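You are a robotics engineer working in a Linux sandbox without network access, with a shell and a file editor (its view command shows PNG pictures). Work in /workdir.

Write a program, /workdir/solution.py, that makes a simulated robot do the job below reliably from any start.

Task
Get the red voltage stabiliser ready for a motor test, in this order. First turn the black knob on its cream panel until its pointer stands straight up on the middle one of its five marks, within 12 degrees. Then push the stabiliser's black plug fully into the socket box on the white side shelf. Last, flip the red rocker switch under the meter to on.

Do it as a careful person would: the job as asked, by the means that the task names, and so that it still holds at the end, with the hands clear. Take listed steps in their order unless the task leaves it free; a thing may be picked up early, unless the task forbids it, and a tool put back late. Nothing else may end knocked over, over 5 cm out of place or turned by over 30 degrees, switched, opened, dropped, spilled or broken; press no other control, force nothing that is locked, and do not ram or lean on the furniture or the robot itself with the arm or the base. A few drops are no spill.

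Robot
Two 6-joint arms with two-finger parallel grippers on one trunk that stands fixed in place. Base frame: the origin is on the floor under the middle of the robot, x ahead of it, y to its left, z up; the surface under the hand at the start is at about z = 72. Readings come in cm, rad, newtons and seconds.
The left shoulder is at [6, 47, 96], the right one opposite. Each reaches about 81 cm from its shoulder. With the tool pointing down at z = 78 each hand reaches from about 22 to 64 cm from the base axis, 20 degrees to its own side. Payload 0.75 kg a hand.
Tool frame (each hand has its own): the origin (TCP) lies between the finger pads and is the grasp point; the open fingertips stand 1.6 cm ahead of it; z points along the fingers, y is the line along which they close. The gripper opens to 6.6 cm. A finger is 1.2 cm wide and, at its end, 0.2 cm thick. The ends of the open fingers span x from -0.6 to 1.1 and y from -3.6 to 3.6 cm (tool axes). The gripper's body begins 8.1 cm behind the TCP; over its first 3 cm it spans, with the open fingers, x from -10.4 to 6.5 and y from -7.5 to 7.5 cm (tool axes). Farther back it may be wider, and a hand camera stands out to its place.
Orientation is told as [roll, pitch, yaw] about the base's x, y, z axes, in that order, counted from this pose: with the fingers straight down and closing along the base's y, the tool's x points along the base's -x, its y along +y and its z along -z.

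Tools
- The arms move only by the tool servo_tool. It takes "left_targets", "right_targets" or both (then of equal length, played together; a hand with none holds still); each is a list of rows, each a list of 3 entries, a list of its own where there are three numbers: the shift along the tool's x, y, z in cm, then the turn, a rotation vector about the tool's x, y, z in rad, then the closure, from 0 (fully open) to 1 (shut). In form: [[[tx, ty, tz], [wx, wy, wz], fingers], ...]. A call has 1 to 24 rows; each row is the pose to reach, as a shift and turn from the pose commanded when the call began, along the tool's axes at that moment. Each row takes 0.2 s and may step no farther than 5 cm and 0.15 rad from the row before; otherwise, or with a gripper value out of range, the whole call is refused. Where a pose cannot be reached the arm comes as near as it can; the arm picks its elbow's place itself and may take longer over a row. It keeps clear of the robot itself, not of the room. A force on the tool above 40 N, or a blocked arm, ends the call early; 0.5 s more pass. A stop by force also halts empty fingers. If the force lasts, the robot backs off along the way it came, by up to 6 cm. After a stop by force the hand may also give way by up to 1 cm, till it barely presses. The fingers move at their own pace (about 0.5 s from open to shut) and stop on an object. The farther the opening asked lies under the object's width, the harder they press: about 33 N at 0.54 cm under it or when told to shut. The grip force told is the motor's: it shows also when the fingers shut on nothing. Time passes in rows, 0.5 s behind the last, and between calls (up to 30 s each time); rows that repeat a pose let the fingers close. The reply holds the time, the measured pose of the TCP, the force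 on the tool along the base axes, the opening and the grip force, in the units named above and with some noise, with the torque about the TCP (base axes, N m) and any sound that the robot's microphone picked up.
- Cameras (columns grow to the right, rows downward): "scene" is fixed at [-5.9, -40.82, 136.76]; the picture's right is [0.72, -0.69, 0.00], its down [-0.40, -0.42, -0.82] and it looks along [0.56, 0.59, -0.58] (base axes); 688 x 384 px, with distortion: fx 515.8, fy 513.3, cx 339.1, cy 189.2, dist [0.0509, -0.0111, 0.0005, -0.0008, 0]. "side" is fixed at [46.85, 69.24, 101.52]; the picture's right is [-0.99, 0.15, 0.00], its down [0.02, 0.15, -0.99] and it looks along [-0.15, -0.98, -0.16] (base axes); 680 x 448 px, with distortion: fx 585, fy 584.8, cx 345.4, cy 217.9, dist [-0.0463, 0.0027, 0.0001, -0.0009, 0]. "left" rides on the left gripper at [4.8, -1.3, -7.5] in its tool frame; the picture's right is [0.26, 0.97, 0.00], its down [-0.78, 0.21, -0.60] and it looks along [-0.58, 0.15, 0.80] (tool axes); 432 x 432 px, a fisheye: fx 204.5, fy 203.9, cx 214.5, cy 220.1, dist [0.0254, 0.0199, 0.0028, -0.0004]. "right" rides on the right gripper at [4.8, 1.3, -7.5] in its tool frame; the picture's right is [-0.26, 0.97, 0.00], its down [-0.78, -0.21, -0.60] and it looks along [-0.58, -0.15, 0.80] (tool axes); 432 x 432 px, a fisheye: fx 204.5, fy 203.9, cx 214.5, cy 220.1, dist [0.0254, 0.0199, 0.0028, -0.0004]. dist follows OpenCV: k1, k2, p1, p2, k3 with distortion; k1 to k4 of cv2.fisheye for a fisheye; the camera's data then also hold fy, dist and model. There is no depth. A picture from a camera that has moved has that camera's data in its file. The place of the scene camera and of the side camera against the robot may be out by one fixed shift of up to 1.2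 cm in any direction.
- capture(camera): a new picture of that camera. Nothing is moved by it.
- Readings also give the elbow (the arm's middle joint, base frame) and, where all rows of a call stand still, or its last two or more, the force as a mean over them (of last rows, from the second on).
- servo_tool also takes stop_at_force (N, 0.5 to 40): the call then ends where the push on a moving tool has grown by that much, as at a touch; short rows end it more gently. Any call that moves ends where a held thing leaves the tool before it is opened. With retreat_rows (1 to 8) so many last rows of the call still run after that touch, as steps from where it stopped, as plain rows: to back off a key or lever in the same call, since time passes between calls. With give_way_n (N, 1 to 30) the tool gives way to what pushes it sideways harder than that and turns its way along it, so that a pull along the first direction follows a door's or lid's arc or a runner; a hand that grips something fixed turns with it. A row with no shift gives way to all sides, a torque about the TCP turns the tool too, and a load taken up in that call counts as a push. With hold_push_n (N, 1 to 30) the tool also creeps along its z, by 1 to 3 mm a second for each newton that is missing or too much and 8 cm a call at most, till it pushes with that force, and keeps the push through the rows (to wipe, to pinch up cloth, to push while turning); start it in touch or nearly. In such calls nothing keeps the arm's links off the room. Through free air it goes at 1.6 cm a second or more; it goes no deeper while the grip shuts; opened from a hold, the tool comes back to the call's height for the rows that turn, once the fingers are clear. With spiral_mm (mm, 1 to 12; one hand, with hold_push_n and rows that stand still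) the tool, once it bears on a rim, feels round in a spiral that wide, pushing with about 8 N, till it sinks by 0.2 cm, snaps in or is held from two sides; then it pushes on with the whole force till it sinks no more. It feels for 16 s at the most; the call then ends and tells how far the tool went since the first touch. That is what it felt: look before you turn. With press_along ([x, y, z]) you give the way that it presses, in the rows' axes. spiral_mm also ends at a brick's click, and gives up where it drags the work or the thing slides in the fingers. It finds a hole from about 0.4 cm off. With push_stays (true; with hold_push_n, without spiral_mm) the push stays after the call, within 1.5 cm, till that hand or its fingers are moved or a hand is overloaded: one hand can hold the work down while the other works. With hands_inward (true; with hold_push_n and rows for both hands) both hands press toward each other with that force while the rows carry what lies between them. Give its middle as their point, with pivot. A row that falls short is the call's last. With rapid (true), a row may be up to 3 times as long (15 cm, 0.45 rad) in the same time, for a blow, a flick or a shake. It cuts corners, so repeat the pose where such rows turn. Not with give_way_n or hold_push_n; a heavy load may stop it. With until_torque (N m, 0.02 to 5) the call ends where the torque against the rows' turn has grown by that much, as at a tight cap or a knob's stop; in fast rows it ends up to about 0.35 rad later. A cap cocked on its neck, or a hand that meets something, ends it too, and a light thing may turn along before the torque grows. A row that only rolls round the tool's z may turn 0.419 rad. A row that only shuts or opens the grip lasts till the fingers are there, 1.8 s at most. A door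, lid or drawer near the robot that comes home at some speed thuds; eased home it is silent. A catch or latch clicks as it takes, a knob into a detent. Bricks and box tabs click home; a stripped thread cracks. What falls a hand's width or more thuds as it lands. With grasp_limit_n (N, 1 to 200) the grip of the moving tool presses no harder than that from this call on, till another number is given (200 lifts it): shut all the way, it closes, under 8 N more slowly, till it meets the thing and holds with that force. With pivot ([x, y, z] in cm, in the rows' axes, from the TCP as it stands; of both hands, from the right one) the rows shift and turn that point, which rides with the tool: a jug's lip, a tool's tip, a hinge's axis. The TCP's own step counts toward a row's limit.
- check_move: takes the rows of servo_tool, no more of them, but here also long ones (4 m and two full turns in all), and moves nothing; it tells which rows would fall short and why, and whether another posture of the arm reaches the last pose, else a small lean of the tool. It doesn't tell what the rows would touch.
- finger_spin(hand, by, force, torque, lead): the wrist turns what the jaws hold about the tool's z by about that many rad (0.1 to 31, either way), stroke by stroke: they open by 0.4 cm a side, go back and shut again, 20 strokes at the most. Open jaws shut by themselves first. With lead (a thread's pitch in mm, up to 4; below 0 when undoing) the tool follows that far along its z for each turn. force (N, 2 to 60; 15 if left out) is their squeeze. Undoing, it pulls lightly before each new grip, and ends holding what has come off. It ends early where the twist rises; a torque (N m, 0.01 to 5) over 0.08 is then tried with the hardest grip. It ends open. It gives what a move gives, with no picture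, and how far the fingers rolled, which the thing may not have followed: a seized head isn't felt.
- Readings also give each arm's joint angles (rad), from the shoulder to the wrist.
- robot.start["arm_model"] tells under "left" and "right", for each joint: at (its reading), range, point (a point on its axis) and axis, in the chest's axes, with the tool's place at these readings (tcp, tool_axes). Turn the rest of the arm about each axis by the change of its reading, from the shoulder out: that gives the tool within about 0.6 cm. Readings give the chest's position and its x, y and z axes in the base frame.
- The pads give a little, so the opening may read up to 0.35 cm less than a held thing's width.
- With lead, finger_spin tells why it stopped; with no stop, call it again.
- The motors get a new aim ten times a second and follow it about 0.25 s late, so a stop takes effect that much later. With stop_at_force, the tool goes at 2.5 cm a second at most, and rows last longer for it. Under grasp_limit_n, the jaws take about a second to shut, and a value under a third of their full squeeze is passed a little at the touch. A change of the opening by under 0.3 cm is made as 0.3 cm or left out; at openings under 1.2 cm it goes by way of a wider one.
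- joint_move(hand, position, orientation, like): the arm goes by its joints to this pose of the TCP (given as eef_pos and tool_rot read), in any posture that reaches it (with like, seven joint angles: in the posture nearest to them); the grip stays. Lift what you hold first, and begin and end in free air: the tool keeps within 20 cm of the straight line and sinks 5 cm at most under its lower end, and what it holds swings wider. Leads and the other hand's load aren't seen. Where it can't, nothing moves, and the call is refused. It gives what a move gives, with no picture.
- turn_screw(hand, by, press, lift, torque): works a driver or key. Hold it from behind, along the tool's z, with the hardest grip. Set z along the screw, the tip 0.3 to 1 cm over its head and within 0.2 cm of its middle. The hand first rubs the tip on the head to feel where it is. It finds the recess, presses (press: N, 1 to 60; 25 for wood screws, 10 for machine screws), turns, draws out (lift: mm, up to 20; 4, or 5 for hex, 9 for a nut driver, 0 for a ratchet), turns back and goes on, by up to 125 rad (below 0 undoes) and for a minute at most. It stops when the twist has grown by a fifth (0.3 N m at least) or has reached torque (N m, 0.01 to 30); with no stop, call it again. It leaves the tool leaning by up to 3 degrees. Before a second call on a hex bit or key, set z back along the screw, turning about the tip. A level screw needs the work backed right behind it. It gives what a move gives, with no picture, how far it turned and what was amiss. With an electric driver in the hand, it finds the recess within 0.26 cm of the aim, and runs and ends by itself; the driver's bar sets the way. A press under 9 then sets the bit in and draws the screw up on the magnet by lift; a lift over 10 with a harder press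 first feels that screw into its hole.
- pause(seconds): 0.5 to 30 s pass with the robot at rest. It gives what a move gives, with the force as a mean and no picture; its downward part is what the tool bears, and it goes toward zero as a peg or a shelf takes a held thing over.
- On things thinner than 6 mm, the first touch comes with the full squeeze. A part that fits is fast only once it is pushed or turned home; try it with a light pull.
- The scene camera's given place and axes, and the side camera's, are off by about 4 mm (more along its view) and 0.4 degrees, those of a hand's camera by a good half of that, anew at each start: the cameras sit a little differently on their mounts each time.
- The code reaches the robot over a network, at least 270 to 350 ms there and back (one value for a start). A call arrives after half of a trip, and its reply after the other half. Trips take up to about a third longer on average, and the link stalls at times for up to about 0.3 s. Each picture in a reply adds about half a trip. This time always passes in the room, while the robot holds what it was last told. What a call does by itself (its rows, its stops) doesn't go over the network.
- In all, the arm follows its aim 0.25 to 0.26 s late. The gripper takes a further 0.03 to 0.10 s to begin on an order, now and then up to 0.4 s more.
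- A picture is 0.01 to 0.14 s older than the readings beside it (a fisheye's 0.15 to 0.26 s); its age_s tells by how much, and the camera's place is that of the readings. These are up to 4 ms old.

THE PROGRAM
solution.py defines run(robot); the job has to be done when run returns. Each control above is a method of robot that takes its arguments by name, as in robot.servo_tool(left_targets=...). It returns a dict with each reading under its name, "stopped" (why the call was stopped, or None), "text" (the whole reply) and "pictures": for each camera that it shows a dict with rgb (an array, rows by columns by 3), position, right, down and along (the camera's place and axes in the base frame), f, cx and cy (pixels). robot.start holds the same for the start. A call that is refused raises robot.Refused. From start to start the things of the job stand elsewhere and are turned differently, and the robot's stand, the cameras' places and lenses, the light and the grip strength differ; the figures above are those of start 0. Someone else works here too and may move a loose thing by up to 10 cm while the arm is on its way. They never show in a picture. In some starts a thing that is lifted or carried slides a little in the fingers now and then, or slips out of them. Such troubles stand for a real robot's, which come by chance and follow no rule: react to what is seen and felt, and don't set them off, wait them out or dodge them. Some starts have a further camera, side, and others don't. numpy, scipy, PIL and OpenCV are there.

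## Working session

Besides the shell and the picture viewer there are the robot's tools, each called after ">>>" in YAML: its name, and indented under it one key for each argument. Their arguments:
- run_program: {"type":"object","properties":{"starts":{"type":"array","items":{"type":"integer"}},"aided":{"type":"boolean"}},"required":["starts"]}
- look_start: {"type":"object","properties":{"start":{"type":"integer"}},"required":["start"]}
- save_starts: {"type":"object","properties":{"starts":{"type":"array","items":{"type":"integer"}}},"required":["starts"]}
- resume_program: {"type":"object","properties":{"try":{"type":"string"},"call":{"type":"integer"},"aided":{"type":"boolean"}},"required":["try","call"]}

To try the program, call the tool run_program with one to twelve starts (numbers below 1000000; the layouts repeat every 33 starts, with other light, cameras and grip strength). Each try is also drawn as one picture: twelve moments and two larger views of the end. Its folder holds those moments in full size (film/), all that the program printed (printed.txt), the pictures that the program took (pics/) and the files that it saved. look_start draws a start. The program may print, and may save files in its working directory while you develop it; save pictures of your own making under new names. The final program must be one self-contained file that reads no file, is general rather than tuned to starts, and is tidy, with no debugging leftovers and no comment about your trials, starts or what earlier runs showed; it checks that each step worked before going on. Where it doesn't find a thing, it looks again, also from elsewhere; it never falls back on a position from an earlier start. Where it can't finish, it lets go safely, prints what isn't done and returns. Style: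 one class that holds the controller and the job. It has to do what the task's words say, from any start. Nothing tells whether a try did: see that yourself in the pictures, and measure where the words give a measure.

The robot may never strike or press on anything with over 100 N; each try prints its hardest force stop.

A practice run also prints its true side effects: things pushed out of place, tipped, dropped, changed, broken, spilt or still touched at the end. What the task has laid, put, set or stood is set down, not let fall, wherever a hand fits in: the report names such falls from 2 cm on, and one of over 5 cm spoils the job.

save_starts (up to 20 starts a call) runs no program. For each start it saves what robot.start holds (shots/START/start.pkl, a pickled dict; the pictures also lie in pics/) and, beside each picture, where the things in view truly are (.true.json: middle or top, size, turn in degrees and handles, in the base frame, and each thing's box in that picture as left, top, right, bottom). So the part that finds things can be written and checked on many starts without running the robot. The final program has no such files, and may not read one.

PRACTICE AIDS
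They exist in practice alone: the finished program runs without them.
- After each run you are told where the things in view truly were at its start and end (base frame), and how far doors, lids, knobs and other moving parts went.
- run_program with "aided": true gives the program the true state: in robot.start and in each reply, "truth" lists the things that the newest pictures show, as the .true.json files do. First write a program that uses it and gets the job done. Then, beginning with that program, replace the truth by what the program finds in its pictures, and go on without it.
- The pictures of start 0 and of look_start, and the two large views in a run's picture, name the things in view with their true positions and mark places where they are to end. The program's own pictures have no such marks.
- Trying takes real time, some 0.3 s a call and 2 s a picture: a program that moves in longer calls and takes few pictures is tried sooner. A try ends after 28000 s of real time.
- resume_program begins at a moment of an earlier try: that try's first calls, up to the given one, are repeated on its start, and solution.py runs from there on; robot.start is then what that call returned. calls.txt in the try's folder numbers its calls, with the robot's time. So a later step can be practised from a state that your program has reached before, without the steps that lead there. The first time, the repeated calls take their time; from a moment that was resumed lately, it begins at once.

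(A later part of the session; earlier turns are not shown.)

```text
truly, at the start (base frame, cm): boost knob middle [44.1, -19.7, 79.6], turned to 0.0 degrees (shut 0.0, open 160.0); stabiliser plug middle [29.0, -2.7, 74.1], turned -5.0 degrees; socket middle [57.3, 6.4, 72.5], turned 45.0 degrees; stabiliser switch middle [51.9, -11.1, 75.6], turned to -12.0 degrees (shut -12.0, open 12.0); stabiliser cord middle [45.3, -0.4, 74.5]; voltage stabiliser middle [58.6, -26.3, 80.6], turned 50.0 degrees; purple slot pick middle [44.4, -30.2, 73.0], turned 140.0 degrees; bearing cup middle [41.9, -38.0, 72.8], turned 45.0 degrees; wooden tool handle middle [48.3, -36.2, 73.3], turned 146.0 degrees; insulation film square middle [25.2, -39.4, 72.0], its own corners [[26.6, -40.3, 72.0], [26.2, -38.0, 72.0], [23.9, -38.5, 72.0], [24.3, -40.7, 72.0]], 100% lying open; steel pin middle [45.1, -44.0, 72.1], turned 45.0 degrees; insulation film square middle [27.4, -42.6, 72.0], its own corners [[27.5, -44.3, 72.0], [29.0, -42.6, 72.0], [27.2, -41.0, 72.0], [25.7, -42.7, 72.0]], 100% lying open; insulation film square middle [22.7, -41.9, 72.0], its own corners [[23.7, -43.2, 72.0], [24.0, -40.9, 72.0], [21.6, -40.6, 72.0], [21.4, -42.9, 72.0]], 100% lying open; lighter button middle [50.0, -46.0, 72.6], slid to -0.0 (shut 0.0, open 0.4); insulation film square middle [24.8, -45.2, 72.0], its own corners [[24.5, -46.8, 72.0], [26.4, -45.6, 72.0], [25.2, -43.6, 72.0], [23.2, -44.8, 72.0]], 100% lying open; capacitor with a cream lead middle [55.7, -41.1, 73.5], turned 146.0 degrees
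truly, at the end (base frame, cm): boost knob middle [44.1, -19.7, 79.6], turned to 80.0 degrees (shut 0.0, open 160.0); stabiliser plug middle [57.9, 5.7, 73.9], turned 44.0 degrees; socket middle [57.3, 6.4, 72.5], turned 45.0 degrees; stabiliser switch middle [51.9, -11.1, 75.8], turned to 12.0 degrees (shut -12.0, open 12.0); insulation film square middle [25.2, -39.4, 72.0], its own corners [[26.6, -40.3, 72.0], [26.2, -38.0, 72.0], [23.9, -38.5, 72.0], [24.3, -40.7, 72.0]], 100% lying open; insulation film square middle [27.4, -42.6, 72.0], its own corners [[27.5, -44.3, 72.0], [29.0, -42.6, 72.0], [27.2, -41.0, 72.0], [25.7, -42.7, 72.0]], 100% lying open; insulation film square middle [22.7, -41.9, 72.0], its own corners [[23.7, -43.2, 72.0], [24.0, -40.9, 72.0], [21.6, -40.6, 72.0], [21.4, -42.9, 72.0]], 100% lying open; insulation film square middle [24.8, -45.2, 72.0], its own corners [[24.5, -46.8, 72.0], [26.4, -45.6, 72.0], [25.2, -43.6, 72.0], [23.2, -44.8, 72.0]], 100% lying open; insulation film square middle [20.1, -44.5, 72.0], its own corners [[20.8, -46.0, 72.0], [21.7, -43.9, 72.0], [19.5, -42.9, 72.0], [18.6, -45.0, 72.0]], 100% lying open; insulation film square middle [22.3, -47.7, 72.0], its own corners [[21.5, -49.2, 72.0], [23.7, -48.6, 72.0], [23.1, -46.3, 72.0], [20.8, -46.9, 72.0]], 100% lying open; bearing cup middle [41.9, -38.0, 72.8], turned 45.0 degrees; ball bearing middle [17.7, -49.2, 72.5], turned 45.0 degrees; ball bearing middle [15.5, -53.0, 72.5], turned 45.0 degrees; purple slot pick middle [44.4, -30.2, 73.0], turned 140.0 degrees; wooden tool handle middle [48.3, -36.2, 73.3], turned 146.0 degrees; small motor rotor middle [44.9, -51.4, 74.0], turned 107.0 degrees
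truly, parts that move: boost knob turns from 0 (shut) to 160 (open) degrees: 0 at the start, 0 to 81.4 on the way, 80 at the end; stabiliser switch turns from -12 (shut) to 12 (open) degrees: -12 at the start, -12 to 12 on the way, 12 at the end; lighter button slides from 0 (shut) to 4 (open) mm: -0 at the start, -0 to -0 on the way, -0 at the end; voltmeter needle turns from 0 (shut) to 90 (open) degrees: -0 at the start, -0 to 65.1 on the way, 64.6 at the end

start 66494: the program ran to its end; ended at 216 s after 88 calls; force stops 0; side effects: none; picture: runs/062_start66494/film.png
truly, at the start (base frame, cm): boost knob middle [44.1, -12.6, 79.6], turned to 0.0 degrees (shut 0.0, open 160.0); stabiliser plug middle [32.6, -0.9, 74.0], turned 94.0 degrees; socket middle [57.3, 13.4, 72.5], turned 45.0 degrees; stabiliser switch middle [51.9, -4.0, 75.6], turned to -12.0 degrees (shut -12.0, open 12.0); stabiliser cord middle [51.7, 7.8, 73.0]; voltage stabiliser middle [58.6, -19.3, 80.6], turned 50.0 degrees; purple slot pick middle [44.4, -23.1, 73.0], turned 140.0 degrees; bearing cup middle [41.9, -30.9, 72.8], turned 45.0 degrees; insulation film square middle [25.2, -32.3, 72.0], its own corners [[26.6, -33.2, 72.0], [26.2, -31.0, 72.0], [23.9, -31.4, 72.0], [24.3, -33.7, 72.0]], 100% lying open; wooden tool handle middle [48.3, -29.1, 73.3], turned 146.0 degrees; insulation film square middle [27.4, -35.6, 72.0], its own corners [[27.5, -37.2, 72.0], [29.0, -35.5, 72.0], [27.2, -33.9, 72.0], [25.7, -35.7, 72.0]], 100% lying open; insulation film square middle [22.7, -34.9, 72.0], its own corners [[23.7, -36.2, 72.0], [24.0, -33.9, 72.0], [21.6, -33.6, 72.0], [21.4, -35.9, 72.0]], 100% lying open; insulation film square middle [24.8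, -38.1, 72.0], its own corners [[24.5, -39.7, 72.0], [26.4, -38.5, 72.0], [25.2, -36.5, 72.0], [23.2, -37.7, 72.0]], 100% lying open; insulation film square middle [20.1, -37.4, 72.0], its own corners [[20.8, -38.9, 72.0], [21.7, -36.8, 72.0], [19.5, -35.9, 72.0], [18.6, -38.0, 72.0]], 100% lying open; insulation film square middle [22.3, -40.7, 72.0], its own corners [[21.5, -42.1, 72.0], [23.7, -41.5, 72.0], [23.1, -39.2, 72.0], [20.8, -39.8, 72.0]], 100% lying open; lighter button middle [50.0, -38.9, 72.6], slid to -0.0 (shut 0.0, open 0.4)
truly, at the end (base frame, cm): boost knob middle [44.1, -12.6, 79.6], turned to 80.0 degrees (shut 0.0, open 160.0); stabiliser plug middle [58.0, 12.8, 73.9], turned 46.0 degrees; socket middle [57.3, 13.4, 72.5], turned 45.0 degrees; stabiliser switch middle [51.9, -4.0, 75.8], turned to 12.0 degrees (shut -12.0, open 12.0); insulation film square middle [24.8, -38.1, 72.0], its own corners [[24.5, -39.7, 72.0], [26.4, -38.5, 72.0], [25.2, -36.5, 72.0], [23.2, -37.7, 72.0]], 100% lying open; insulation film square middle [27.4, -35.6, 72.0], its own corners [[27.5, -37.2, 72.0], [29.0, -35.5, 72.0], [27.2, -33.9, 72.0], [25.7, -35.7, 72.0]], 100% lying open; insulation film square middle [22.3, -40.7, 72.0], its own corners [[21.5, -42.1, 72.0], [23.7, -41.5, 72.0], [23.1, -39.2, 72.0], [20.8, -39.8, 72.0]], 100% lying open; insulation film square middle [22.7, -34.9, 72.0], its own corners [[23.7, -36.2, 72.0], [24.0, -33.9, 72.0], [21.6, -33.6, 72.0], [21.4, -35.9, 72.0]], 100% lying open; insulation film square middle [25.2, -32.3, 72.0], its own corners [[26.6, -33.2, 72.0], [26.2, -31.0, 72.0], [23.9, -31.4, 72.0], [24.3, -33.7, 72.0]], 100% lying open; insulation film square middle [20.1, -37.4, 72.0], its own corners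 [[20.8, -38.9, 72.0], [21.7, -36.8, 72.0], [19.5, -35.9, 72.0], [18.6, -38.0, 72.0]], 100% lying open; ball bearing middle [17.7, -42.1, 72.5], turned 45.0 degrees; bearing cup middle [41.9, -30.9, 72.8], turned 45.0 degrees; small motor rotor middle [44.9, -44.3, 74.0], turned 107.0 degrees; wooden tool handle middle [48.3, -29.1, 73.3], turned 146.0 degrees; purple slot pick middle [44.4, -23.1, 73.0], turned 140.0 degrees; gas lighter middle [53.7, -39.1, 72.6], turned 7.0 degrees
truly, parts that move: boost knob turns from 0 (shut) to 160 (open) degrees: 0 at the start, 0 to 80 on the way, 80 at the end; stabiliser switch turns from -12 (shut) to 12 (open) degrees: -12 at the start, -12 to 12 on the way, 12 at the end; lighter button slides from 0 (shut) to 4 (open) mm: -0 at the start, -0 to -0 on the way, -0 at the end; voltmeter needle turns from 0 (shut) to 90 (open) degrees: -0 at the start, -0 to 64.6 on the way, 64.6 at the end
```

```bash
cd /workdir; cat runs/062_*/printed.txt | head; cmp solution.py dev/final_061.py && echo same
```

```text
same
```

>>> run_program:
  starts: [588405,400752,526273,18540,586617,419836,96022,922587,336815,10967,460645]

```text
start 588405: the program ran to its end; ended at 227 s after 90 calls; force stops 0; side effects: none; picture: runs/063_start588405/film.png
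truly, at the start (base frame, cm): boost knob middle [44.1, -12.6, 79.6], turned to 0.0 degrees (shut 0.0, open 160.0); stabiliser plug middle [38.9, -3.1, 73.9], turned 15.0 degrees; socket middle [57.3, 13.4, 72.5], turned 45.0 degrees; stabiliser switch middle [51.9, -4.0, 75.6], turned to -12.0 degrees (shut -12.0, open 12.0); voltage stabiliser middle [58.6, -19.3, 80.6], turned 50.0 degrees; purple slot pick middle [44.4, -23.1, 73.0], turned 140.0 degrees; stabiliser cord middle [54.6, -3.4, 74.5]; bearing cup middle [41.9, -30.9, 72.8], turned 45.0 degrees; wooden tool handle middle [48.3, -29.1, 73.3], turned 146.0 degrees; insulation film square middle [25.2, -32.3, 72.0], its own corners [[26.6, -33.2, 72.0], [26.2, -31.0, 72.0], [23.9, -31.4, 72.0], [24.3, -33.7, 72.0]], 100% lying open; insulation film square middle [27.4, -35.6, 72.0], its own corners [[27.5, -37.2, 72.0], [29.0, -35.5, 72.0], [27.2, -33.9, 72.0], [25.7, -35.7, 72.0]], 100% lying open; insulation film square middle [22.7, -34.9, 72.0], its own corners [[23.7, -36.2, 72.0], [24.0, -33.9, 72.0], [21.6, -33.6, 72.0], [21.4, -35.9, 72.0]], 100% lying open; steel pin middle [45.1, -37.0, 72.1], turned 45.0 degrees; insulation film square middle [24.8, -38.1, 72.0], its own corners [[24.5, -39.7, 72.0], [26.4, -38.5, 72.0], [25.2, -36.5, 72.0], [23.2, -37.7, 72.0]], 100% lying open; insulation film square middle [20.1, -37.4, 72.0], its own corners [[20.8, -38.9, 72.0], [21.7, -36.8, 72.0], [19.5, -35.9, 72.0], [18.6, -38.0, 72.0]], 100% lying open; insulation film square middle [22.3, -40.7, 72.0], its own corners [[21.5, -42.1, 72.0], [23.7, -41.5, 72.0], [23.1, -39.2, 72.0], [20.8, -39.8, 72.0]], 100% lying open
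truly, at the end (base frame, cm): boost knob middle [44.1, -12.6, 79.6], turned to 80.0 degrees (shut 0.0, open 160.0); stabiliser plug middle [57.9, 12.7, 73.9], turned 44.0 degrees; socket middle [57.3, 13.4, 72.5], turned 45.0 degrees; stabiliser switch middle [51.9, -4.0, 75.8], turned to 12.0 degrees (shut -12.0, open 12.0); insulation film square middle [24.8, -38.1, 72.0], its own corners [[24.5, -39.7, 72.0], [26.4, -38.5, 72.0], [25.2, -36.5, 72.0], [23.2, -37.7, 72.0]], 100% lying open; insulation film square middle [27.4, -35.6, 72.0], its own corners [[27.5, -37.2, 72.0], [29.0, -35.5, 72.0], [27.2, -33.9, 72.0], [25.7, -35.7, 72.0]], 100% lying open; insulation film square middle [22.3, -40.7, 72.0], its own corners [[21.5, -42.1, 72.0], [23.7, -41.5, 72.0], [23.1, -39.2, 72.0], [20.8, -39.8, 72.0]], 100% lying open; insulation film square middle [22.7, -34.9, 72.0], its own corners [[23.7, -36.2, 72.0], [24.0, -33.9, 72.0], [21.6, -33.6, 72.0], [21.4, -35.9, 72.0]], 100% lying open; insulation film square middle [25.2, -32.3, 72.0], its own corners [[26.6, -33.2, 72.0], [26.2, -31.0, 72.0], [23.9, -31.4, 72.0], [24.3, -33.7, 72.0]], 100% lying open; insulation film square middle [20.1, -37.4, 72.0], its own corners [[20.8, -38.9, 72.0], [21.7, -36.8, 72.0], [19.5, -35.9, 72.0], [18.6, -38.0, 72.0]], 100% lying open; ball bearing middle [17.7, -42.1, 72.5], turned 45.0 degrees; ball bearing middle [15.5, -46.0, 72.5], turned 45.0 degrees; bearing cup middle [41.9, -30.9, 72.8], turned 45.0 degrees; small motor rotor middle [44.9, -44.3, 74.0], turned 107.0 degrees; steel pin middle [45.1, -37.0, 72.1], turned 45.0 degrees; wooden tool handle middle [48.3, -29.1, 73.3], turned 146.0 degrees
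truly, parts that move: boost knob turns from 0 (shut) to 160 (open) degrees: 0 at the start, 0 to 80 on the way, 80 at the end; stabiliser switch turns from -12 (shut) to 12 (open) degrees: -12 at the start, -12 to 12 on the way, 12 at the end; voltmeter needle turns from 0 (shut) to 90 (open) degrees: -0 at the start, -0 to 64.6 on the way, 64.6 at the end; lighter button slides from 0 (shut) to 4 (open) mm: -0 at the start, -0 to -0 on the way, -0 at the end

start 400752: the program ran to its end; ended at 231 s after 90 calls; force stops 0; side effects: none; picture: runs/063_start400752/film.png
truly, at the start (base frame, cm): boost knob middle [44.1, -19.7, 79.6], turned to 0.0 degrees (shut 0.0, open 160.0); stabiliser plug middle [38.7, 3.3, 74.0], turned -127.0 degrees; socket middle [57.3, 6.4, 72.5], turned 45.0 degrees; stabiliser switch middle [51.9, -11.1, 75.6], turned to -12.0 degrees (shut -12.0, open 12.0); stabiliser cord middle [52.0, 6.2, 71.9]; voltage stabiliser middle [58.6, -26.3, 80.6], turned 50.0 degrees; purple slot pick middle [44.4, -30.1, 73.0], turned 140.0 degrees; bearing cup middle [42.0, -38.0, 72.8], turned 45.0 degrees; wooden tool handle middle [48.3, -36.2, 73.3], turned 146.0 degrees; insulation film square middle [25.2, -39.4, 72.0], its own corners [[26.6, -40.3, 72.0], [26.2, -38.0, 72.0], [23.9, -38.5, 72.0], [24.3, -40.7, 72.0]], 100% lying open; insulation film square middle [27.4, -42.6, 72.0], its own corners [[27.5, -44.3, 72.0], [29.0, -42.6, 72.0], [27.2, -41.0, 72.0], [25.7, -42.7, 72.0]], 100% lying open; insulation film square middle [22.7, -41.9, 72.0], its own corners [[23.7, -43.2, 72.0], [24.0, -40.9, 72.0], [21.6, -40.6, 72.0], [21.4, -42.9, 72.0]], 100% lying open; insulation film square middle [24.8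, -45.2, 72.0], its own corners [[24.5, -46.8, 72.0], [26.4, -45.6, 72.0], [25.2, -43.6, 72.0], [23.2, -44.8, 72.0]], 100% lying open; steel pin middle [45.1, -44.0, 72.1], turned 45.0 degrees; insulation film square middle [20.2, -44.5, 72.0], its own corners [[20.8, -46.0, 72.0], [21.7, -43.9, 72.0], [19.5, -42.9, 72.0], [18.6, -45.0, 72.0]], 100% lying open
truly, at the end (base frame, cm): boost knob middle [44.1, -19.6, 79.6], turned to 80.0 degrees (shut 0.0, open 160.0); stabiliser plug middle [56.6, 7.0, 73.9], turned -135.0 degrees; socket middle [57.3, 6.4, 72.5], turned 45.0 degrees; stabiliser switch middle [51.9, -11.1, 75.8], turned to 12.0 degrees (shut -12.0, open 12.0); insulation film square middle [25.2, -39.4, 72.0], its own corners [[26.6, -40.3, 72.0], [26.2, -38.0, 72.0], [23.9, -38.5, 72.0], [24.3, -40.7, 72.0]], 100% lying open; insulation film square middle [27.4, -42.6, 72.0], its own corners [[27.5, -44.3, 72.0], [29.0, -42.6, 72.0], [27.2, -41.0, 72.0], [25.7, -42.7, 72.0]], 100% lying open; insulation film square middle [22.7, -41.9, 72.0], its own corners [[23.7, -43.2, 72.0], [24.0, -40.9, 72.0], [21.6, -40.6, 72.0], [21.4, -42.9, 72.0]], 100% lying open; insulation film square middle [24.8, -45.2, 72.0], its own corners [[24.5, -46.8, 72.0], [26.4, -45.6, 72.0], [25.2, -43.6, 72.0], [23.2, -44.8, 72.0]], 100% lying open; insulation film square middle [20.2, -44.5, 72.0], its own corners [[20.8, -46.0, 72.0], [21.7, -43.9, 72.0], [19.5, -42.9, 72.0], [18.6, -45.0, 72.0]], 100% lying open; insulation film square middle [22.3, -47.7, 72.0], its own corners [[21.5, -49.2, 72.0], [23.7, -48.6, 72.0], [23.1, -46.3, 72.0], [20.9, -46.9, 72.0]], 100% lying open; ball bearing middle [17.7, -49.2, 72.5], turned 45.0 degrees; bearing cup middle [42.0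, -38.0, 72.8], turned 45.0 degrees; ball bearing middle [15.6, -53.0, 72.5], turned 45.0 degrees; purple slot pick middle [44.4, -30.1, 73.0], turned 140.0 degrees; wooden tool handle middle [48.3, -36.2, 73.3], turned 146.0 degrees; small motor rotor middle [44.9, -51.4, 74.0], turned 107.0 degrees
truly, parts that move: boost knob turns from 0 (shut) to 160 (open) degrees: 0 at the start, 0 to 80.6 on the way, 80 at the end; stabiliser switch turns from -12 (shut) to 12 (open) degrees: -12 at the start, -12 to 12 on the way, 12 at the end; voltmeter needle turns from 0 (shut) to 90 (open) degrees: -0 at the start, -0 to 64.6 on the way, 64.6 at the end; small counter wheel turns from 0 (shut) to 360 (open) degrees: 0 at the start, 0 to 0 on the way, 0 at the end

start 526273: the program ran to its end; ended at 227 s after 96 calls; force stops 0; side effects: none; picture: runs/063_start526273/film.png
truly, at the start (base frame, cm): boost knob middle [44.1, -12.6, 79.6], turned to 0.0 degrees (shut 0.0, open 160.0); stabiliser plug middle [42.5, 5.3, 74.0], turned 26.0 degrees; socket middle [57.3, 13.4, 72.5], turned 45.0 degrees; stabiliser switch middle [51.9, -4.0, 75.6], turned to -12.0 degrees (shut -12.0, open 12.0); voltage stabiliser middle [58.6, -19.3, 80.6], turned 50.0 degrees; purple slot pick middle [44.4, -23.1, 73.0], turned 140.0 degrees; bearing cup middle [41.9, -30.9, 72.8], turned 45.0 degrees; insulation film square middle [25.2, -32.3, 72.0], its own corners [[26.6, -33.2, 72.0], [26.2, -31.0, 72.0], [23.9, -31.4, 72.0], [24.3, -33.7, 72.0]], 100% lying open; wooden tool handle middle [48.3, -29.1, 73.3], turned 146.0 degrees; insulation film square middle [27.4, -35.6, 72.0], its own corners [[27.5, -37.2, 72.0], [29.0, -35.5, 72.0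], [27.2, -33.9, 72.0], [25.7, -35.7, 72.0]], 100% lying open; stabiliser cord middle [58.5, 0.2, 73.0]; insulation film square middle [22.7, -34.9, 72.0], its own corners [[23.7, -36.2, 72.0], [24.0, -33.9, 72.0], [21.6, -33.6, 72.0], [21.4, -35.9, 72.0]], 100% lying open; insulation film square middle [24.8, -38.1, 72.0], its own corners [[24.5, -39.7, 72.0], [26.4, -38.5, 72.0], [25.2, -36.5, 72.0], [23.2, -37.7, 72.0]], 100% lying open; insulation film square middle [20.1, -37.4, 72.0], its own corners [[20.8, -38.9, 72.0], [21.7, -36.8, 72.0], [19.5, -35.9, 72.0], [18.6, -38.0, 72.0]], 100% lying open; insulation film square middle [22.3, -40.7, 72.0], its own corners [[21.5, -42.1, 72.0], [23.7, -41.5, 72.0], [23.1, -39.2, 72.0], [20.8, -39.8, 72.0]], 100% lying open; ball bearing middle [17.7, -42.1, 72.5], turned 45.0 degrees
truly, at the end (base frame, cm): boost knob middle [44.1, -12.6, 79.6], turned to 80.0 degrees (shut 0.0, open 160.0); stabiliser plug middle [57.9, 12.7, 73.9], turned 43.0 degrees; socket middle [57.3, 13.4, 72.5], turned 45.0 degrees; stabiliser switch middle [51.9, -4.0, 75.8], turned to 12.0 degrees (shut -12.0, open 12.0); insulation film square middle [24.8, -38.1, 72.0], its own corners [[24.5, -39.7, 72.0], [26.4, -38.5, 72.0], [25.2, -36.5, 72.0], [23.2, -37.7, 72.0]], 100% lying open; insulation film square middle [27.4, -35.6, 72.0], its own corners [[27.5, -37.2, 72.0], [29.0, -35.5, 72.0], [27.2, -33.9, 72.0], [25.7, -35.7, 72.0]], 100% lying open; insulation film square middle [22.3, -40.7, 72.0], its own corners [[21.5, -42.1, 72.0], [23.7, -41.5, 72.0], [23.1, -39.2, 72.0], [20.8, -39.8, 72.0]], 100% lying open; insulation film square middle [22.7, -34.9, 72.0], its own corners [[23.7, -36.2, 72.0], [24.0, -33.9, 72.0], [21.6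, -33.6, 72.0], [21.4, -35.9, 72.0]], 100% lying open; insulation film square middle [25.2, -32.3, 72.0], its own corners [[26.6, -33.2, 72.0], [26.2, -31.0, 72.0], [23.9, -31.4, 72.0], [24.3, -33.7, 72.0]], 100% lying open; insulation film square middle [20.1, -37.4, 72.0], its own corners [[20.8, -38.9, 72.0], [21.7, -36.8, 72.0], [19.5, -35.9, 72.0], [18.6, -38.0, 72.0]], 100% lying open; ball bearing middle [17.7, -42.1, 72.5], turned 45.0 degrees; ball bearing middle [15.5, -46.0, 72.5], turned 45.0 degrees; bearing cup middle [41.9, -30.9, 72.8], turned 45.0 degrees; small motor rotor middle [44.9, -44.3, 74.0], turned 107.0 degrees; wooden tool handle middle [48.3, -29.1, 73.3], turned 146.0 degrees; purple slot pick middle [44.4, -23.1, 73.0], turned 140.0 degrees
truly, parts that move: boost knob turns from 0 (shut) to 160 (open) degrees: 0 at the start, 0 to 80.9 on the way, 80 at the end; stabiliser switch turns from -12 (shut) to 12 (open) degrees: -12 at the start, -12 to 12 on the way, 12 at the end; voltmeter needle turns from 0 (shut) to 90 (open) degrees: -0 at the start, -0 to 64.6 on the way, 64.6 at the end; lighter button slides from 0 (shut) to 4 (open) mm: -0 at the start, -0 to -0 on the way, -0 at the end

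start 18540: the program ran to its end; ended at 223 s after 89 calls; force stops 0; side effects: none; picture: runs/063_start18540/film.png
truly, at the start (base frame, cm): boost knob middle [40.5, -23.2, 79.6], turned to 0.0 degrees (shut 0.0, open 160.0); stabiliser plug middle [33.0, 3.2, 74.0], turned 110.0 degrees; socket middle [53.7, 2.8, 72.5], turned 45.0 degrees; stabiliser switch middle [48.4, -14.6, 75.6], turned to -12.0 degrees (shut -12.0, open 12.0); voltage stabiliser middle [55.1, -29.9, 80.6], turned 50.0 degrees; purple slot pick middle [40.9, -33.7, 73.0], turned 140.0 degrees; wooden tool handle middle [44.7, -39.7, 73.3], turned 146.0 degrees; bearing cup middle [38.4, -41.5, 72.8], turned 45.0 degrees; insulation film square middle [21.7, -42.9, 72.0], its own corners [[23.1, -43.8, 72.0], [22.7, -41.6, 72.0], [20.3, -42.0, 72.0], [20.7, -44.3, 72.0]], 100% lying open; insulation film square middle [23.8, -46.2, 72.0], its own corners [[24.0, -47.8, 72.0], [25.5, -46.1, 72.0], [23.7, -44.5, 72.0], [22.2, -46.3, 72.0]], 100% lying open; stabiliser cord middle [52.6, 1.8, 72.3]; insulation film square middle [19.2, -45.5, 72.0], its own corners [[20.2, -46.8, 72.0], [20.5, -44.5, 72.0], [18.1, -44.2, 72.0], [17.8, -46.5, 72.0]], 100% lying open; gas lighter middle [50.2, -49.7, 72.6], turned 7.0 degrees; insulation film square middle [21.3, -48.7, 72.0], its own corners [[20.9, -50.4, 72.0], [22.9, -49.1, 72.0], [21.6, -47.1, 72.0], [19.7, -48.3, 72.0]], 100% lying open; insulation film square middle [16.6, -48.0, 72.0], its own corners [[17.2, -49.6, 72.0], [18.2, -47.5, 72.0], [16.0, -46.5, 72.0], [15.0, -48.6, 72.0]], 100% lying open; green wire offcut middle [46.4, -53.3, 72.1], turned 45.0 degrees
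truly, at the end (base frame, cm): boost knob middle [40.5, -23.2, 79.6], turned to 80.0 degrees (shut 0.0, open 160.0); stabiliser plug middle [54.4, 2.1, 73.9], turned 45.0 degrees; socket middle [53.7, 2.8, 72.5], turned 45.0 degrees; stabiliser switch middle [48.4, -14.6, 75.8], turned to 12.0 degrees (shut -12.0, open 12.0); insulation film square middle [21.7, -42.9, 72.0], its own corners [[23.1, -43.8, 72.0], [22.7, -41.6, 72.0], [20.3, -42.0, 72.0], [20.7, -44.3, 72.0]], 100% lying open; bearing cup middle [38.4, -41.5, 72.8], turned 45.0 degrees; insulation film square middle [23.8, -46.2, 72.0], its own corners [[24.0, -47.8, 72.0], [25.5, -46.1, 72.0], [23.7, -44.5, 72.0], [22.2, -46.3, 72.0]], 100% lying open; insulation film square middle [19.2, -45.5, 72.0], its own corners [[20.2, -46.8, 72.0], [20.5, -44.5, 72.0], [18.1, -44.2, 72.0], [17.8, -46.5, 72.0]], 100% lying open; insulation film square middle [21.3, -48.7, 72.0], its own corners [[20.9, -50.4, 72.0], [22.9, -49.1, 72.0], [21.6, -47.1, 72.0], [19.7, -48.3, 72.0]], 100% lying open; purple slot pick middle [40.9, -33.7, 73.0], turned 140.0 degrees; wooden tool handle middle [44.7, -39.7, 73.3], turned 146.0 degrees; insulation film square middle [16.6, -48.0, 72.0], its own corners [[17.2, -49.6, 72.0], [18.2, -47.5, 72.0], [16.0, -46.5, 72.0], [15.0, -48.6, 72.0]], 100% lying open; insulation film square middle [18.7, -51.3, 72.0], its own corners [[17.9, -52.7, 72.0], [20.1, -52.1, 72.0], [19.5, -49.8, 72.0], [17.3, -50.4, 72.0]], 100% lying open; voltage stabiliser middle [55.1, -29.9, 80.6], turned 50.0 degrees; small motor rotor middle [41.4, -55.0, 74.0], turned 107.0 degrees; gas lighter middle [50.2, -49.7, 72.6], turned 7.0 degrees
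truly, parts that move: boost knob turns from 0 (shut) to 160 (open) degrees: 0 at the start, 0 to 80.9 on the way, 80 at the end; stabiliser switch turns from -12 (shut) to 12 (open) degrees: -12 at the start, -12 to 12 on the way, 12 at the end; voltmeter needle turns from 0 (shut) to 90 (open) degrees: -0 at the start, -0 to 64.6 on the way, 64.6 at the end; small counter wheel turns from 0 (shut) to 360 (open) degrees: 0 at the start, 0 to 0 on the way, 0 at the end

start 586617: the program ran to its end; ended at 232 s after 94 calls; force stops 0; side effects: none; picture: runs/063_start586617/film.png
truly, at the start (base frame, cm): boost knob middle [44.1, -19.7, 79.6], turned to 0.0 degrees (shut 0.0, open 160.0); stabiliser plug middle [37.9, -10.3, 74.0], turned -159.0 degrees; socket middle [57.3, 6.4, 72.5], turned 45.0 degrees; stabiliser switch middle [51.9, -11.1, 75.6], turned to -12.0 degrees (shut -12.0, open 12.0); voltage stabiliser middle [58.6, -26.3, 80.6], turned 50.0 degrees; purple slot pick middle [44.4, -30.2, 73.0], turned 140.0 degrees; stabiliser cord middle [50.2, 2.7, 73.4]; bearing cup middle [41.9, -38.0, 72.8], turned 45.0 degrees; insulation film square middle [25.2, -39.4, 72.0], its own corners [[26.6, -40.3, 72.0], [26.2, -38.0, 72.0], [23.9, -38.5, 72.0], [24.3, -40.7, 72.0]], 100% lying open; wooden tool handle middle [48.3, -36.2, 73.3], turned 146.0 degrees; insulation film square middle [27.4, -42.6, 72.0], its own corners [[27.5, -44.3, 72.0], [29.0, -42.6, 72.0], [27.2, -41.0, 72.0], [25.7, -42.7, 72.0]], 100% lying open; insulation film square middle [22.7, -41.9, 72.0], its own corners [[23.7, -43.2, 72.0], [24.0, -40.9, 72.0], [21.6, -40.6, 72.0], [21.4, -42.9, 72.0]], 100% lying open; insulation film square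 middle [24.8, -45.2, 72.0], its own corners [[24.5, -46.8, 72.0], [26.4, -45.6, 72.0], [25.2, -43.6, 72.0], [23.2, -44.8, 72.0]], 100% lying open; insulation film square middle [20.1, -44.5, 72.0], its own corners [[20.8, -46.0, 72.0], [21.7, -43.9, 72.0], [19.5, -42.9, 72.0], [18.6, -45.0, 72.0]], 100% lying open; insulation film square middle [22.3, -47.7, 72.0], its own corners [[21.5, -49.2, 72.0], [23.7, -48.6, 72.0], [23.1, -46.3, 72.0], [20.8, -46.9, 72.0]], 100% lying open; capacitor with a cream lead middle [55.7, -41.1, 73.5], turned 146.0 degrees
truly, at the end (base frame, cm): boost knob middle [44.1, -19.7, 79.6], turned to 80.0 degrees (shut 0.0, open 160.0); stabiliser plug middle [56.6, 7.0, 73.9], turned -134.0 degrees; socket middle [57.3, 6.4, 72.5], turned 45.0 degrees; stabiliser switch middle [51.9, -11.1, 75.8], turned to 12.0 degrees (shut -12.0, open 12.0); insulation film square middle [25.2, -39.4, 72.0], its own corners [[26.6, -40.3, 72.0], [26.2, -38.0, 72.0], [23.9, -38.5, 72.0], [24.3, -40.7, 72.0]], 100% lying open; insulation film square middle [27.4, -42.6, 72.0], its own corners [[27.5, -44.3, 72.0], [29.0, -42.6, 72.0], [27.2, -41.0, 72.0], [25.7, -42.7, 72.0]], 100% lying open; insulation film square middle [22.7, -41.9, 72.0], its own corners [[23.7, -43.2, 72.0], [24.0, -40.9, 72.0], [21.6, -40.6, 72.0], [21.4, -42.9, 72.0]], 100% lying open; insulation film square middle [24.8, -45.2, 72.0], its own corners [[24.5, -46.8, 72.0], [26.4, -45.6, 72.0], [25.2, -43.6, 72.0], [23.2, -44.8, 72.0]], 100% lying open; insulation film square middle [20.1, -44.5, 72.0], its own corners [[20.8, -46.0, 72.0], [21.7, -43.9, 72.0], [19.5, -42.9, 72.0], [18.6, -45.0, 72.0]], 100% lying open; insulation film square middle [22.3, -47.7, 72.0],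 its own corners [[21.5, -49.2, 72.0], [23.7, -48.6, 72.0], [23.1, -46.3, 72.0], [20.8, -46.9, 72.0]], 100% lying open; bearing cup middle [41.9, -38.0, 72.8], turned 45.0 degrees; ball bearing middle [17.7, -49.2, 72.5], turned 45.0 degrees; purple slot pick middle [44.4, -30.2, 73.0], turned 140.0 degrees; ball bearing middle [15.5, -53.0, 72.5], turned 45.0 degrees; wooden tool handle middle [48.3, -36.2, 73.3], turned 146.0 degrees; small motor rotor middle [44.9, -51.4, 74.0], turned 107.0 degrees
truly, parts that move: boost knob turns from 0 (shut) to 160 (open) degrees: 0 at the start, 0 to 80.2 on the way, 80 at the end; stabiliser switch turns from -12 (shut) to 12 (open) degrees: -12 at the start, -12 to 12 on the way, 12 at the end; voltmeter needle turns from 0 (shut) to 90 (open) degrees: -0 at the start, -0 to 64.6 on the way, 64.6 at the end; small counter wheel turns from 0 (shut) to 360 (open) degrees: 0 at the start, 0 to 0 on the way, 0 at the end

start 419836: the program ran to its end; ended at 368 s after 129 calls; force stops 0; side effects: none; picture: runs/063_start419836/film.png
truly, at the start (base frame, cm): boost knob middle [40.5, -16.1, 79.6], turned to 0.0 degrees (shut 0.0, open 160.0); stabiliser plug middle [39.2, -5.1, 74.0], turned 17.0 degrees; socket middle [53.7, 9.9, 72.5], turned 45.0 degrees; stabiliser switch middle [48.4, -7.6, 75.6], turned to -12.0 degrees (shut -12.0, open 12.0); voltage stabiliser middle [55.1, -22.8, 80.6], turned 50.0 degrees; purple slot pick middle [40.9, -26.6, 73.0], turned 140.0 degrees; wooden tool handle middle [44.7, -32.6, 73.3], turned 146.0 degrees; bearing cup middle [38.4, -34.5, 72.8], turned 45.0 degrees; stabiliser cord middle [53.8, -6.2, 73.5]; insulation film square middle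 [21.7, -35.9, 72.0], its own corners [[23.1, -36.8, 72.0], [22.7, -34.5, 72.0], [20.3, -34.9, 72.0], [20.7, -37.2, 72.0]], 100% lying open; capacitor with a cream lead middle [52.2, -37.6, 73.5], turned 146.0 degrees; insulation film square middle [23.8, -39.1, 72.0], its own corners [[24.0, -40.8, 72.0], [25.5, -39.0, 72.0], [23.7, -37.5, 72.0], [22.2, -39.2, 72.0]], 100% lying open; gas lighter middle [50.2, -42.7, 72.6], turned 7.0 degrees; insulation film square middle [19.2, -38.4, 72.0], its own corners [[20.2, -39.7, 72.0], [20.5, -37.4, 72.0], [18.1, -37.1, 72.0], [17.8, -39.4, 72.0]], 100% lying open; insulation film square middle [21.3, -41.7, 72.0], its own corners [[20.9, -43.3, 72.0], [22.9, -42.1, 72.0], [21.6, -40.0, 72.0], [19.7, -41.2, 72.0]], 100% lying open; green wire offcut middle [46.4, -46.2, 72.1], turned 45.0 degrees
truly, at the end (base frame, cm): boost knob middle [40.5, -16.1, 79.6], turned to 80.0 degrees (shut 0.0, open 160.0); stabiliser plug middle [54.4, 9.2, 73.9], turned 44.0 degrees; socket middle [53.7, 9.9, 72.5], turned 45.0 degrees; stabiliser switch middle [48.4, -7.6, 75.8], turned to 12.0 degrees (shut -12.0, open 12.0); insulation film square middle [23.8, -39.1, 72.0], its own corners [[24.0, -40.8, 72.0], [25.5, -39.0, 72.0], [23.7, -37.5, 72.0], [22.2, -39.2, 72.0]], 100% lying open; insulation film square middle [21.7, -35.9, 72.0], its own corners [[23.1, -36.8, 72.0], [22.7, -34.5, 72.0], [20.3, -34.9, 72.0], [20.7, -37.2, 72.0]], 100% lying open; insulation film square middle [21.3, -41.7, 72.0], its own corners [[20.9, -43.3, 72.0], [22.9, -42.1, 72.0], [21.6, -40.0, 72.0], [19.7, -41.2, 72.0]], 100% lying open; insulation film square middle [19.2, -38.4, 72.0], its own corners [[20.2, -39.7, 72.0], [20.5, -37.4, 72.0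], [18.1, -37.1, 72.0], [17.8, -39.4, 72.0]], 100% lying open; bearing cup middle [38.4, -34.5, 72.8], turned 45.0 degrees; insulation film square middle [18.7, -44.2, 72.0], its own corners [[17.9, -45.7, 72.0], [20.2, -45.1, 72.0], [19.5, -42.7, 72.0], [17.3, -43.3, 72.0]], 100% lying open; insulation film square middle [16.6, -40.9, 72.0], its own corners [[17.2, -42.5, 72.0], [18.2, -40.4, 72.0], [16.0, -39.4, 72.0], [15.0, -41.5, 72.0]], 100% lying open; ball bearing middle [14.1, -45.7, 72.5], turned 45.0 degrees; small motor rotor middle [41.4, -47.9, 74.0], turned 107.0 degrees; wooden tool handle middle [44.7, -32.6, 73.3], turned 146.0 degrees; purple slot pick middle [40.9, -26.6, 73.0], turned 140.0 degrees; ball bearing middle [12.0, -49.5, 72.5], turned 45.0 degrees
truly, parts that move: boost knob turns from 0 (shut) to 160 (open) degrees: 0 at the start, 0 to 81 on the way, 80 at the end; stabiliser switch turns from -12 (shut) to 12 (open) degrees: -12 at the start, -12 to 12 on the way, 12 at the end; voltmeter needle turns from 0 (shut) to 90 (open) degrees: -0 at the start, -0 to 64.6 on the way, 64.6 at the end; small counter wheel turns from 0 (shut) to 360 (open) degrees: 0 at the start, 0 to 0 on the way, 0 at the end
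Trouble: the plug has slid too far in the fingers
Trouble: the plug has slipped out of the fingers

start 96022: the program ran to its end; ended at 246 s after 97 calls; force stops 0; side effects: none; picture: runs/063_start96022/film.png
truly, at the start (base frame, cm): boost knob middle [40.5, -23.2, 79.6], turned to 0.0 degrees (shut 0.0, open 160.0); stabiliser plug middle [33.0, 2.1, 74.0], turned 164.0 degrees; socket middle [53.7, 2.8, 72.5], turned 45.0 degrees; stabiliser switch middle [48.4, -14.6, 75.6], turned to -12.0 degrees (shut -12.0, open 12.0); voltage stabiliser middle [55.1, -29.9, 80.6], turned 50.0 degrees; purple slot pick middle [40.9, -33.7, 73.0], turned 140.0 degrees; wooden tool handle middle [44.7, -39.7, 73.3], turned 146.0 degrees; bearing cup middle [38.4, -41.5, 72.8], turned 45.0 degrees; capacitor with a cream lead middle [52.2, -44.6, 73.5], turned 146.0 degrees; small counter wheel middle [72.0, -46.6, 86.4], turned to 0.0 degrees (shut 0.0, open 360.0); lighter button middle [46.4, -49.5, 72.6], slid to -0.0 (shut 0.0, open 0.4); gas lighter middle [50.2, -49.7, 72.6], turned 7.0 degrees; winder spindle middle [69.3, -55.6, 90.8], turned to -0.0 degrees (shut 0.0, open 360.0); sandpaper piece middle [51.3, -51.7, 72.0], its own corners [[49.6, -52.5, 72.0], [53.2, -52.3, 72.0], [53.1, -51.0, 72.0], [49.5, -51.2, 72.0]], 100% lying open; spindle clamp disc middle [63.3, -61.5, 90.8], slid to 0.0 (shut 0.0, open 9.0); green wire offcut middle [46.4, -53.3, 72.1], turned 45.0 degrees
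truly, at the end (base frame, cm): boost knob middle [40.5, -23.2, 79.6], turned to 80.0 degrees (shut 0.0, open 160.0); stabiliser plug middle [53.1, 3.5, 73.9], turned -134.0 degrees; socket middle [53.7, 2.8, 72.5], turned 45.0 degrees; stabiliser switch middle [48.4, -14.6, 75.8], turned to 12.0 degrees (shut -12.0, open 12.0); insulation film square middle [21.7, -42.9, 72.0], its own corners [[23.1, -43.8, 72.0], [22.7, -41.6, 72.0], [20.3, -42.0, 72.0], [20.7, -44.3, 72.0]], 100% lying open; insulation film square middle [23.8, -46.2, 72.0], its own corners [[24.0, -47.8, 72.0], [25.5, -46.1, 72.0], [23.7, -44.5, 72.0], [22.2, -46.3, 72.0]], 100% lying open; bearing cup middle [38.4, -41.5, 72.8], turned 45.0 degrees; insulation film square middle [19.2, -45.5, 72.0], its own corners [[20.2, -46.8, 72.0], [20.5, -44.5, 72.0], [18.1, -44.2, 72.0], [17.8, -46.5, 72.0]], 100% lying open; insulation film square middle [21.3, -48.7, 72.0], its own corners [[20.9, -50.3, 72.0], [22.9, -49.1, 72.0], [21.6, -47.1, 72.0], [19.7, -48.3, 72.0]], 100% lying open; purple slot pick middle [40.9, -33.7, 73.0], turned 140.0 degrees; insulation film square middle [16.6, -48.0, 72.0], its own corners [[17.2, -49.6, 72.0], [18.2, -47.4, 72.0], [16.0, -46.5, 72.0], [15.1, -48.6, 72.0]], 100% lying open; wooden tool handle middle [44.7, -39.7, 73.3], turned 146.0 degrees; insulation film square middle [18.7, -51.3, 72.0], its own corners [[17.9, -52.7, 72.0], [20.2, -52.1, 72.0], [19.5, -49.8, 72.0], [17.3, -50.4, 72.0]], 100% lying open; voltage stabiliser middle [55.1, -29.9, 80.6], turned 50.0 degrees; small motor rotor middle [41.4, -54.9, 74.0], turned 107.0 degrees; lighter button middle [46.4, -49.5, 72.6], slid to -0.0 (shut 0.0, open 0.4)
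truly, parts that move: boost knob turns from 0 (shut) to 160 (open) degrees: 0 at the start, 0 to 80.8 on the way, 80 at the end; stabiliser switch turns from -12 (shut) to 12 (open) degrees: -12 at the start, -12 to 12 on the way, 12 at the end; small counter wheel turns from 0 (shut) to 360 (open) degrees: 0 at the start, 0 to 0 on the way, 0 at the end; lighter button slides from 0 (shut) to 4 (open) mm: -0 at the start, -0 to -0 on the way, -0 at the end; winder spindle turns from 0 (shut) to 360 (open) degrees: -0 at the start, -0 to -0 on the way, -0 at the end; spindle clamp disc slides from 0 (shut) to 90 (open) mm: 0 at the start, 0 to 0 on the way, 0 at the end; voltmeter needle turns from 0 (shut) to 90 (open) degrees: -0 at the start, -0 to 64.6 on the way, 64.6 at the end

start 922587: the program ran to its end; ended at 229 s after 94 calls; force stops 0; side effects: none; picture: runs/063_start922587/film.png
truly, at the start (base frame, cm): boost knob middle [44.1, -12.6, 79.6], turned to 0.0 degrees (shut 0.0, open 160.0); stabiliser plug middle [40.5, -4.7, 74.0], turned 175.0 degrees; socket middle [57.3, 13.4, 72.5], turned 45.0 degrees; stabiliser switch middle [51.9, -4.0, 75.6], turned to -12.0 degrees (shut -12.0, open 12.0); stabiliser cord middle [53.0, 9.0, 72.8]; purple slot pick middle [44.4, -23.1, 73.0], turned 140.0 degrees; voltage stabiliser middle [58.6, -19.3, 80.6], turned 50.0 degrees; bearing cup middle [41.9, -30.9, 72.8], turned 45.0 degrees; wooden tool handle middle [48.3, -29.1, 73.3], turned 146.0 degrees; insulation film square middle [25.2, -32.3, 72.0], its own corners [[26.6, -33.2, 72.0], [26.2, -31.0, 72.0], [23.9, -31.4, 72.0], [24.3, -33.7, 72.0]], 100% lying open; insulation film square middle [27.4, -35.6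, 72.0], its own corners [[27.5, -37.2, 72.0], [29.0, -35.5, 72.0], [27.2, -33.9, 72.0], [25.7, -35.7, 72.0]], 100% lying open; insulation film square middle [22.7, -34.9, 72.0], its own corners [[23.7, -36.2, 72.0], [24.0, -33.9, 72.0], [21.6, -33.6, 72.0], [21.4, -35.9, 72.0]], 100% lying open; insulation film square middle [24.8, -38.1, 72.0], its own corners [[24.5, -39.7, 72.0], [26.4, -38.5, 72.0], [25.2, -36.5, 72.0], [23.2, -37.7, 72.0]], 100% lying open; capacitor with a cream lead middle [55.7, -34.0, 73.5], turned 146.0 degrees; insulation film square middle [20.1, -37.4, 72.0], its own corners [[20.8, -38.9, 72.0], [21.7, -36.8, 72.0], [19.5, -35.9, 72.0], [18.6, -38.0, 72.0]], 100% lying open; gas lighter middle [53.7, -39.1, 72.6], turned 7.0 degrees
truly, at the end (base frame, cm): boost knob middle [44.1, -12.6, 79.6], turned to 80.0 degrees (shut 0.0, open 160.0); stabiliser plug middle [56.6, 14.1, 73.9], turned -135.0 degrees; socket middle [57.3, 13.4, 72.5], turned 45.0 degrees; stabiliser switch middle [51.9, -4.0, 75.8], turned to 12.0 degrees (shut -12.0, open 12.0); insulation film square middle [24.8, -38.1, 72.0], its own corners [[24.5, -39.7, 72.0], [26.4, -38.5, 72.0], [25.2, -36.5, 72.0], [23.2, -37.7, 72.0]], 100% lying open; insulation film square middle [27.4, -35.6, 72.0], its own corners [[27.5, -37.2, 72.0], [29.0, -35.5, 72.0], [27.2, -33.9, 72.0], [25.7, -35.7, 72.0]], 100% lying open; insulation film square middle [22.7, -34.9, 72.0], its own corners [[23.7, -36.2, 72.0], [24.0, -33.9, 72.0], [21.6, -33.6, 72.0], [21.4, -35.9, 72.0]], 100% lying open; insulation film square middle [22.3, -40.7, 72.0], its own corners [[21.5, -42.1, 72.0], [23.7, -41.5, 72.0], [23.1, -39.2, 72.0], [20.8, -39.8, 72.0]], 100% lying open; insulation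 film square middle [25.2, -32.3, 72.0], its own corners [[26.6, -33.2, 72.0], [26.2, -31.0, 72.0], [23.9, -31.4, 72.0], [24.3, -33.7, 72.0]], 100% lying open; insulation film square middle [20.1, -37.4, 72.0], its own corners [[20.8, -38.9, 72.0], [21.7, -36.8, 72.0], [19.5, -35.9, 72.0], [18.6, -38.0, 72.0]], 100% lying open; ball bearing middle [17.7, -42.1, 72.5], turned 45.0 degrees; ball bearing middle [15.5, -46.0, 72.5], turned 45.0 degrees; bearing cup middle [41.9, -30.9, 72.8], turned 45.0 degrees; small motor rotor middle [44.9, -44.3, 74.0], turned 107.0 degrees; wooden tool handle middle [48.3, -29.1, 73.3], turned 146.0 degrees; purple slot pick middle [44.4, -23.1, 73.0], turned 140.0 degrees
truly, parts that move: boost knob turns from 0 (shut) to 160 (open) degrees: 0 at the start, 0 to 80.3 on the way, 80 at the end; stabiliser switch turns from -12 (shut) to 12 (open) degrees: -12 at the start, -12 to 12 on the way, 12 at the end; voltmeter needle turns from 0 (shut) to 90 (open) degrees: -0 at the start, -0 to 64.6 on the way, 64.6 at the end; lighter button slides from 0 (shut) to 4 (open) mm: -0 at the start, -0 to -0 on the way, -0 at the end

start 336815: the program ran to its end; ended at 210 s after 83 calls; force stops 0; side effects: none; picture: runs/063_start336815/film.png
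truly, at the start (base frame, cm): boost knob middle [40.1, 12.3, 79.6], turned to 0.0 degrees (shut 0.0, open 160.0); stabiliser plug middle [28.6, 25.6, 74.0], turned 75.0 degrees; socket middle [31.0, 40.0, 72.5], turned 90.0 degrees; stabiliser switch middle [39.5, 23.9, 75.6], turned to -12.0 degrees (shut -12.0, open 12.0); purple slot pick middle [47.7, 5.1, 73.0], turned -175.0 degrees; insulation film square middle [40.7, -15.0, 72.0], its own corners [[42.3, -14.7, 72.0], [40.4, -13.4, 72.0], [39.1, -15.3, 72.0], [41.0, -16.6, 72.0]], 100% lying open; stabiliser cord middle [42.9, 32.4, 71.8]; bearing cup middle [51.5, -2.2, 72.8], turned 90.0 degrees; insulation film square middle [44.5, -15.8, 72.0], its own corners [[45.8, -16.9, 72.0], [45.6, -14.6, 72.0], [43.2, -14.7, 72.0], [43.4, -17.0, 72.0]], 100% lying open; insulation film square middle [40.7, -18.6, 72.0], its own corners [[42.4, -18.8, 72.0], [40.9, -17.0, 72.0], [39.0, -18.4, 72.0], [40.5, -20.2, 72.0]], 100% lying open; wooden tool handle middle [54.7, 3.6, 73.3], turned -169.0 degrees; voltage stabiliser middle [55.1, 17.8, 80.6], turned 95.0 degrees; insulation film square middle [44.5, -19.4, 72.0], its own corners [[45.4, -20.8, 72.0], [45.9, -18.5, 72.0], [43.6, -18.0, 72.0], [43.1, -20.2, 72.0]], 100% lying open; insulation film square middle [40.7, -22.2, 72.0], its own corners [[42.2, -22.8, 72.0], [41.4, -20.7, 72.0], [39.2, -21.6, 72.0], [40.0, -23.7, 72.0]], 100% lying open; insulation film square middle [44.5, -23.0, 72.0], its own corners [[45.0, -24.6, 72.0], [46.1, -22.6, 72.0], [44.0, -21.4, 72.0], [42.9, -23.4, 72.0]], 100% lying open; ball bearing middle [42.3, -27.3, 72.5], turned 90.0 degrees
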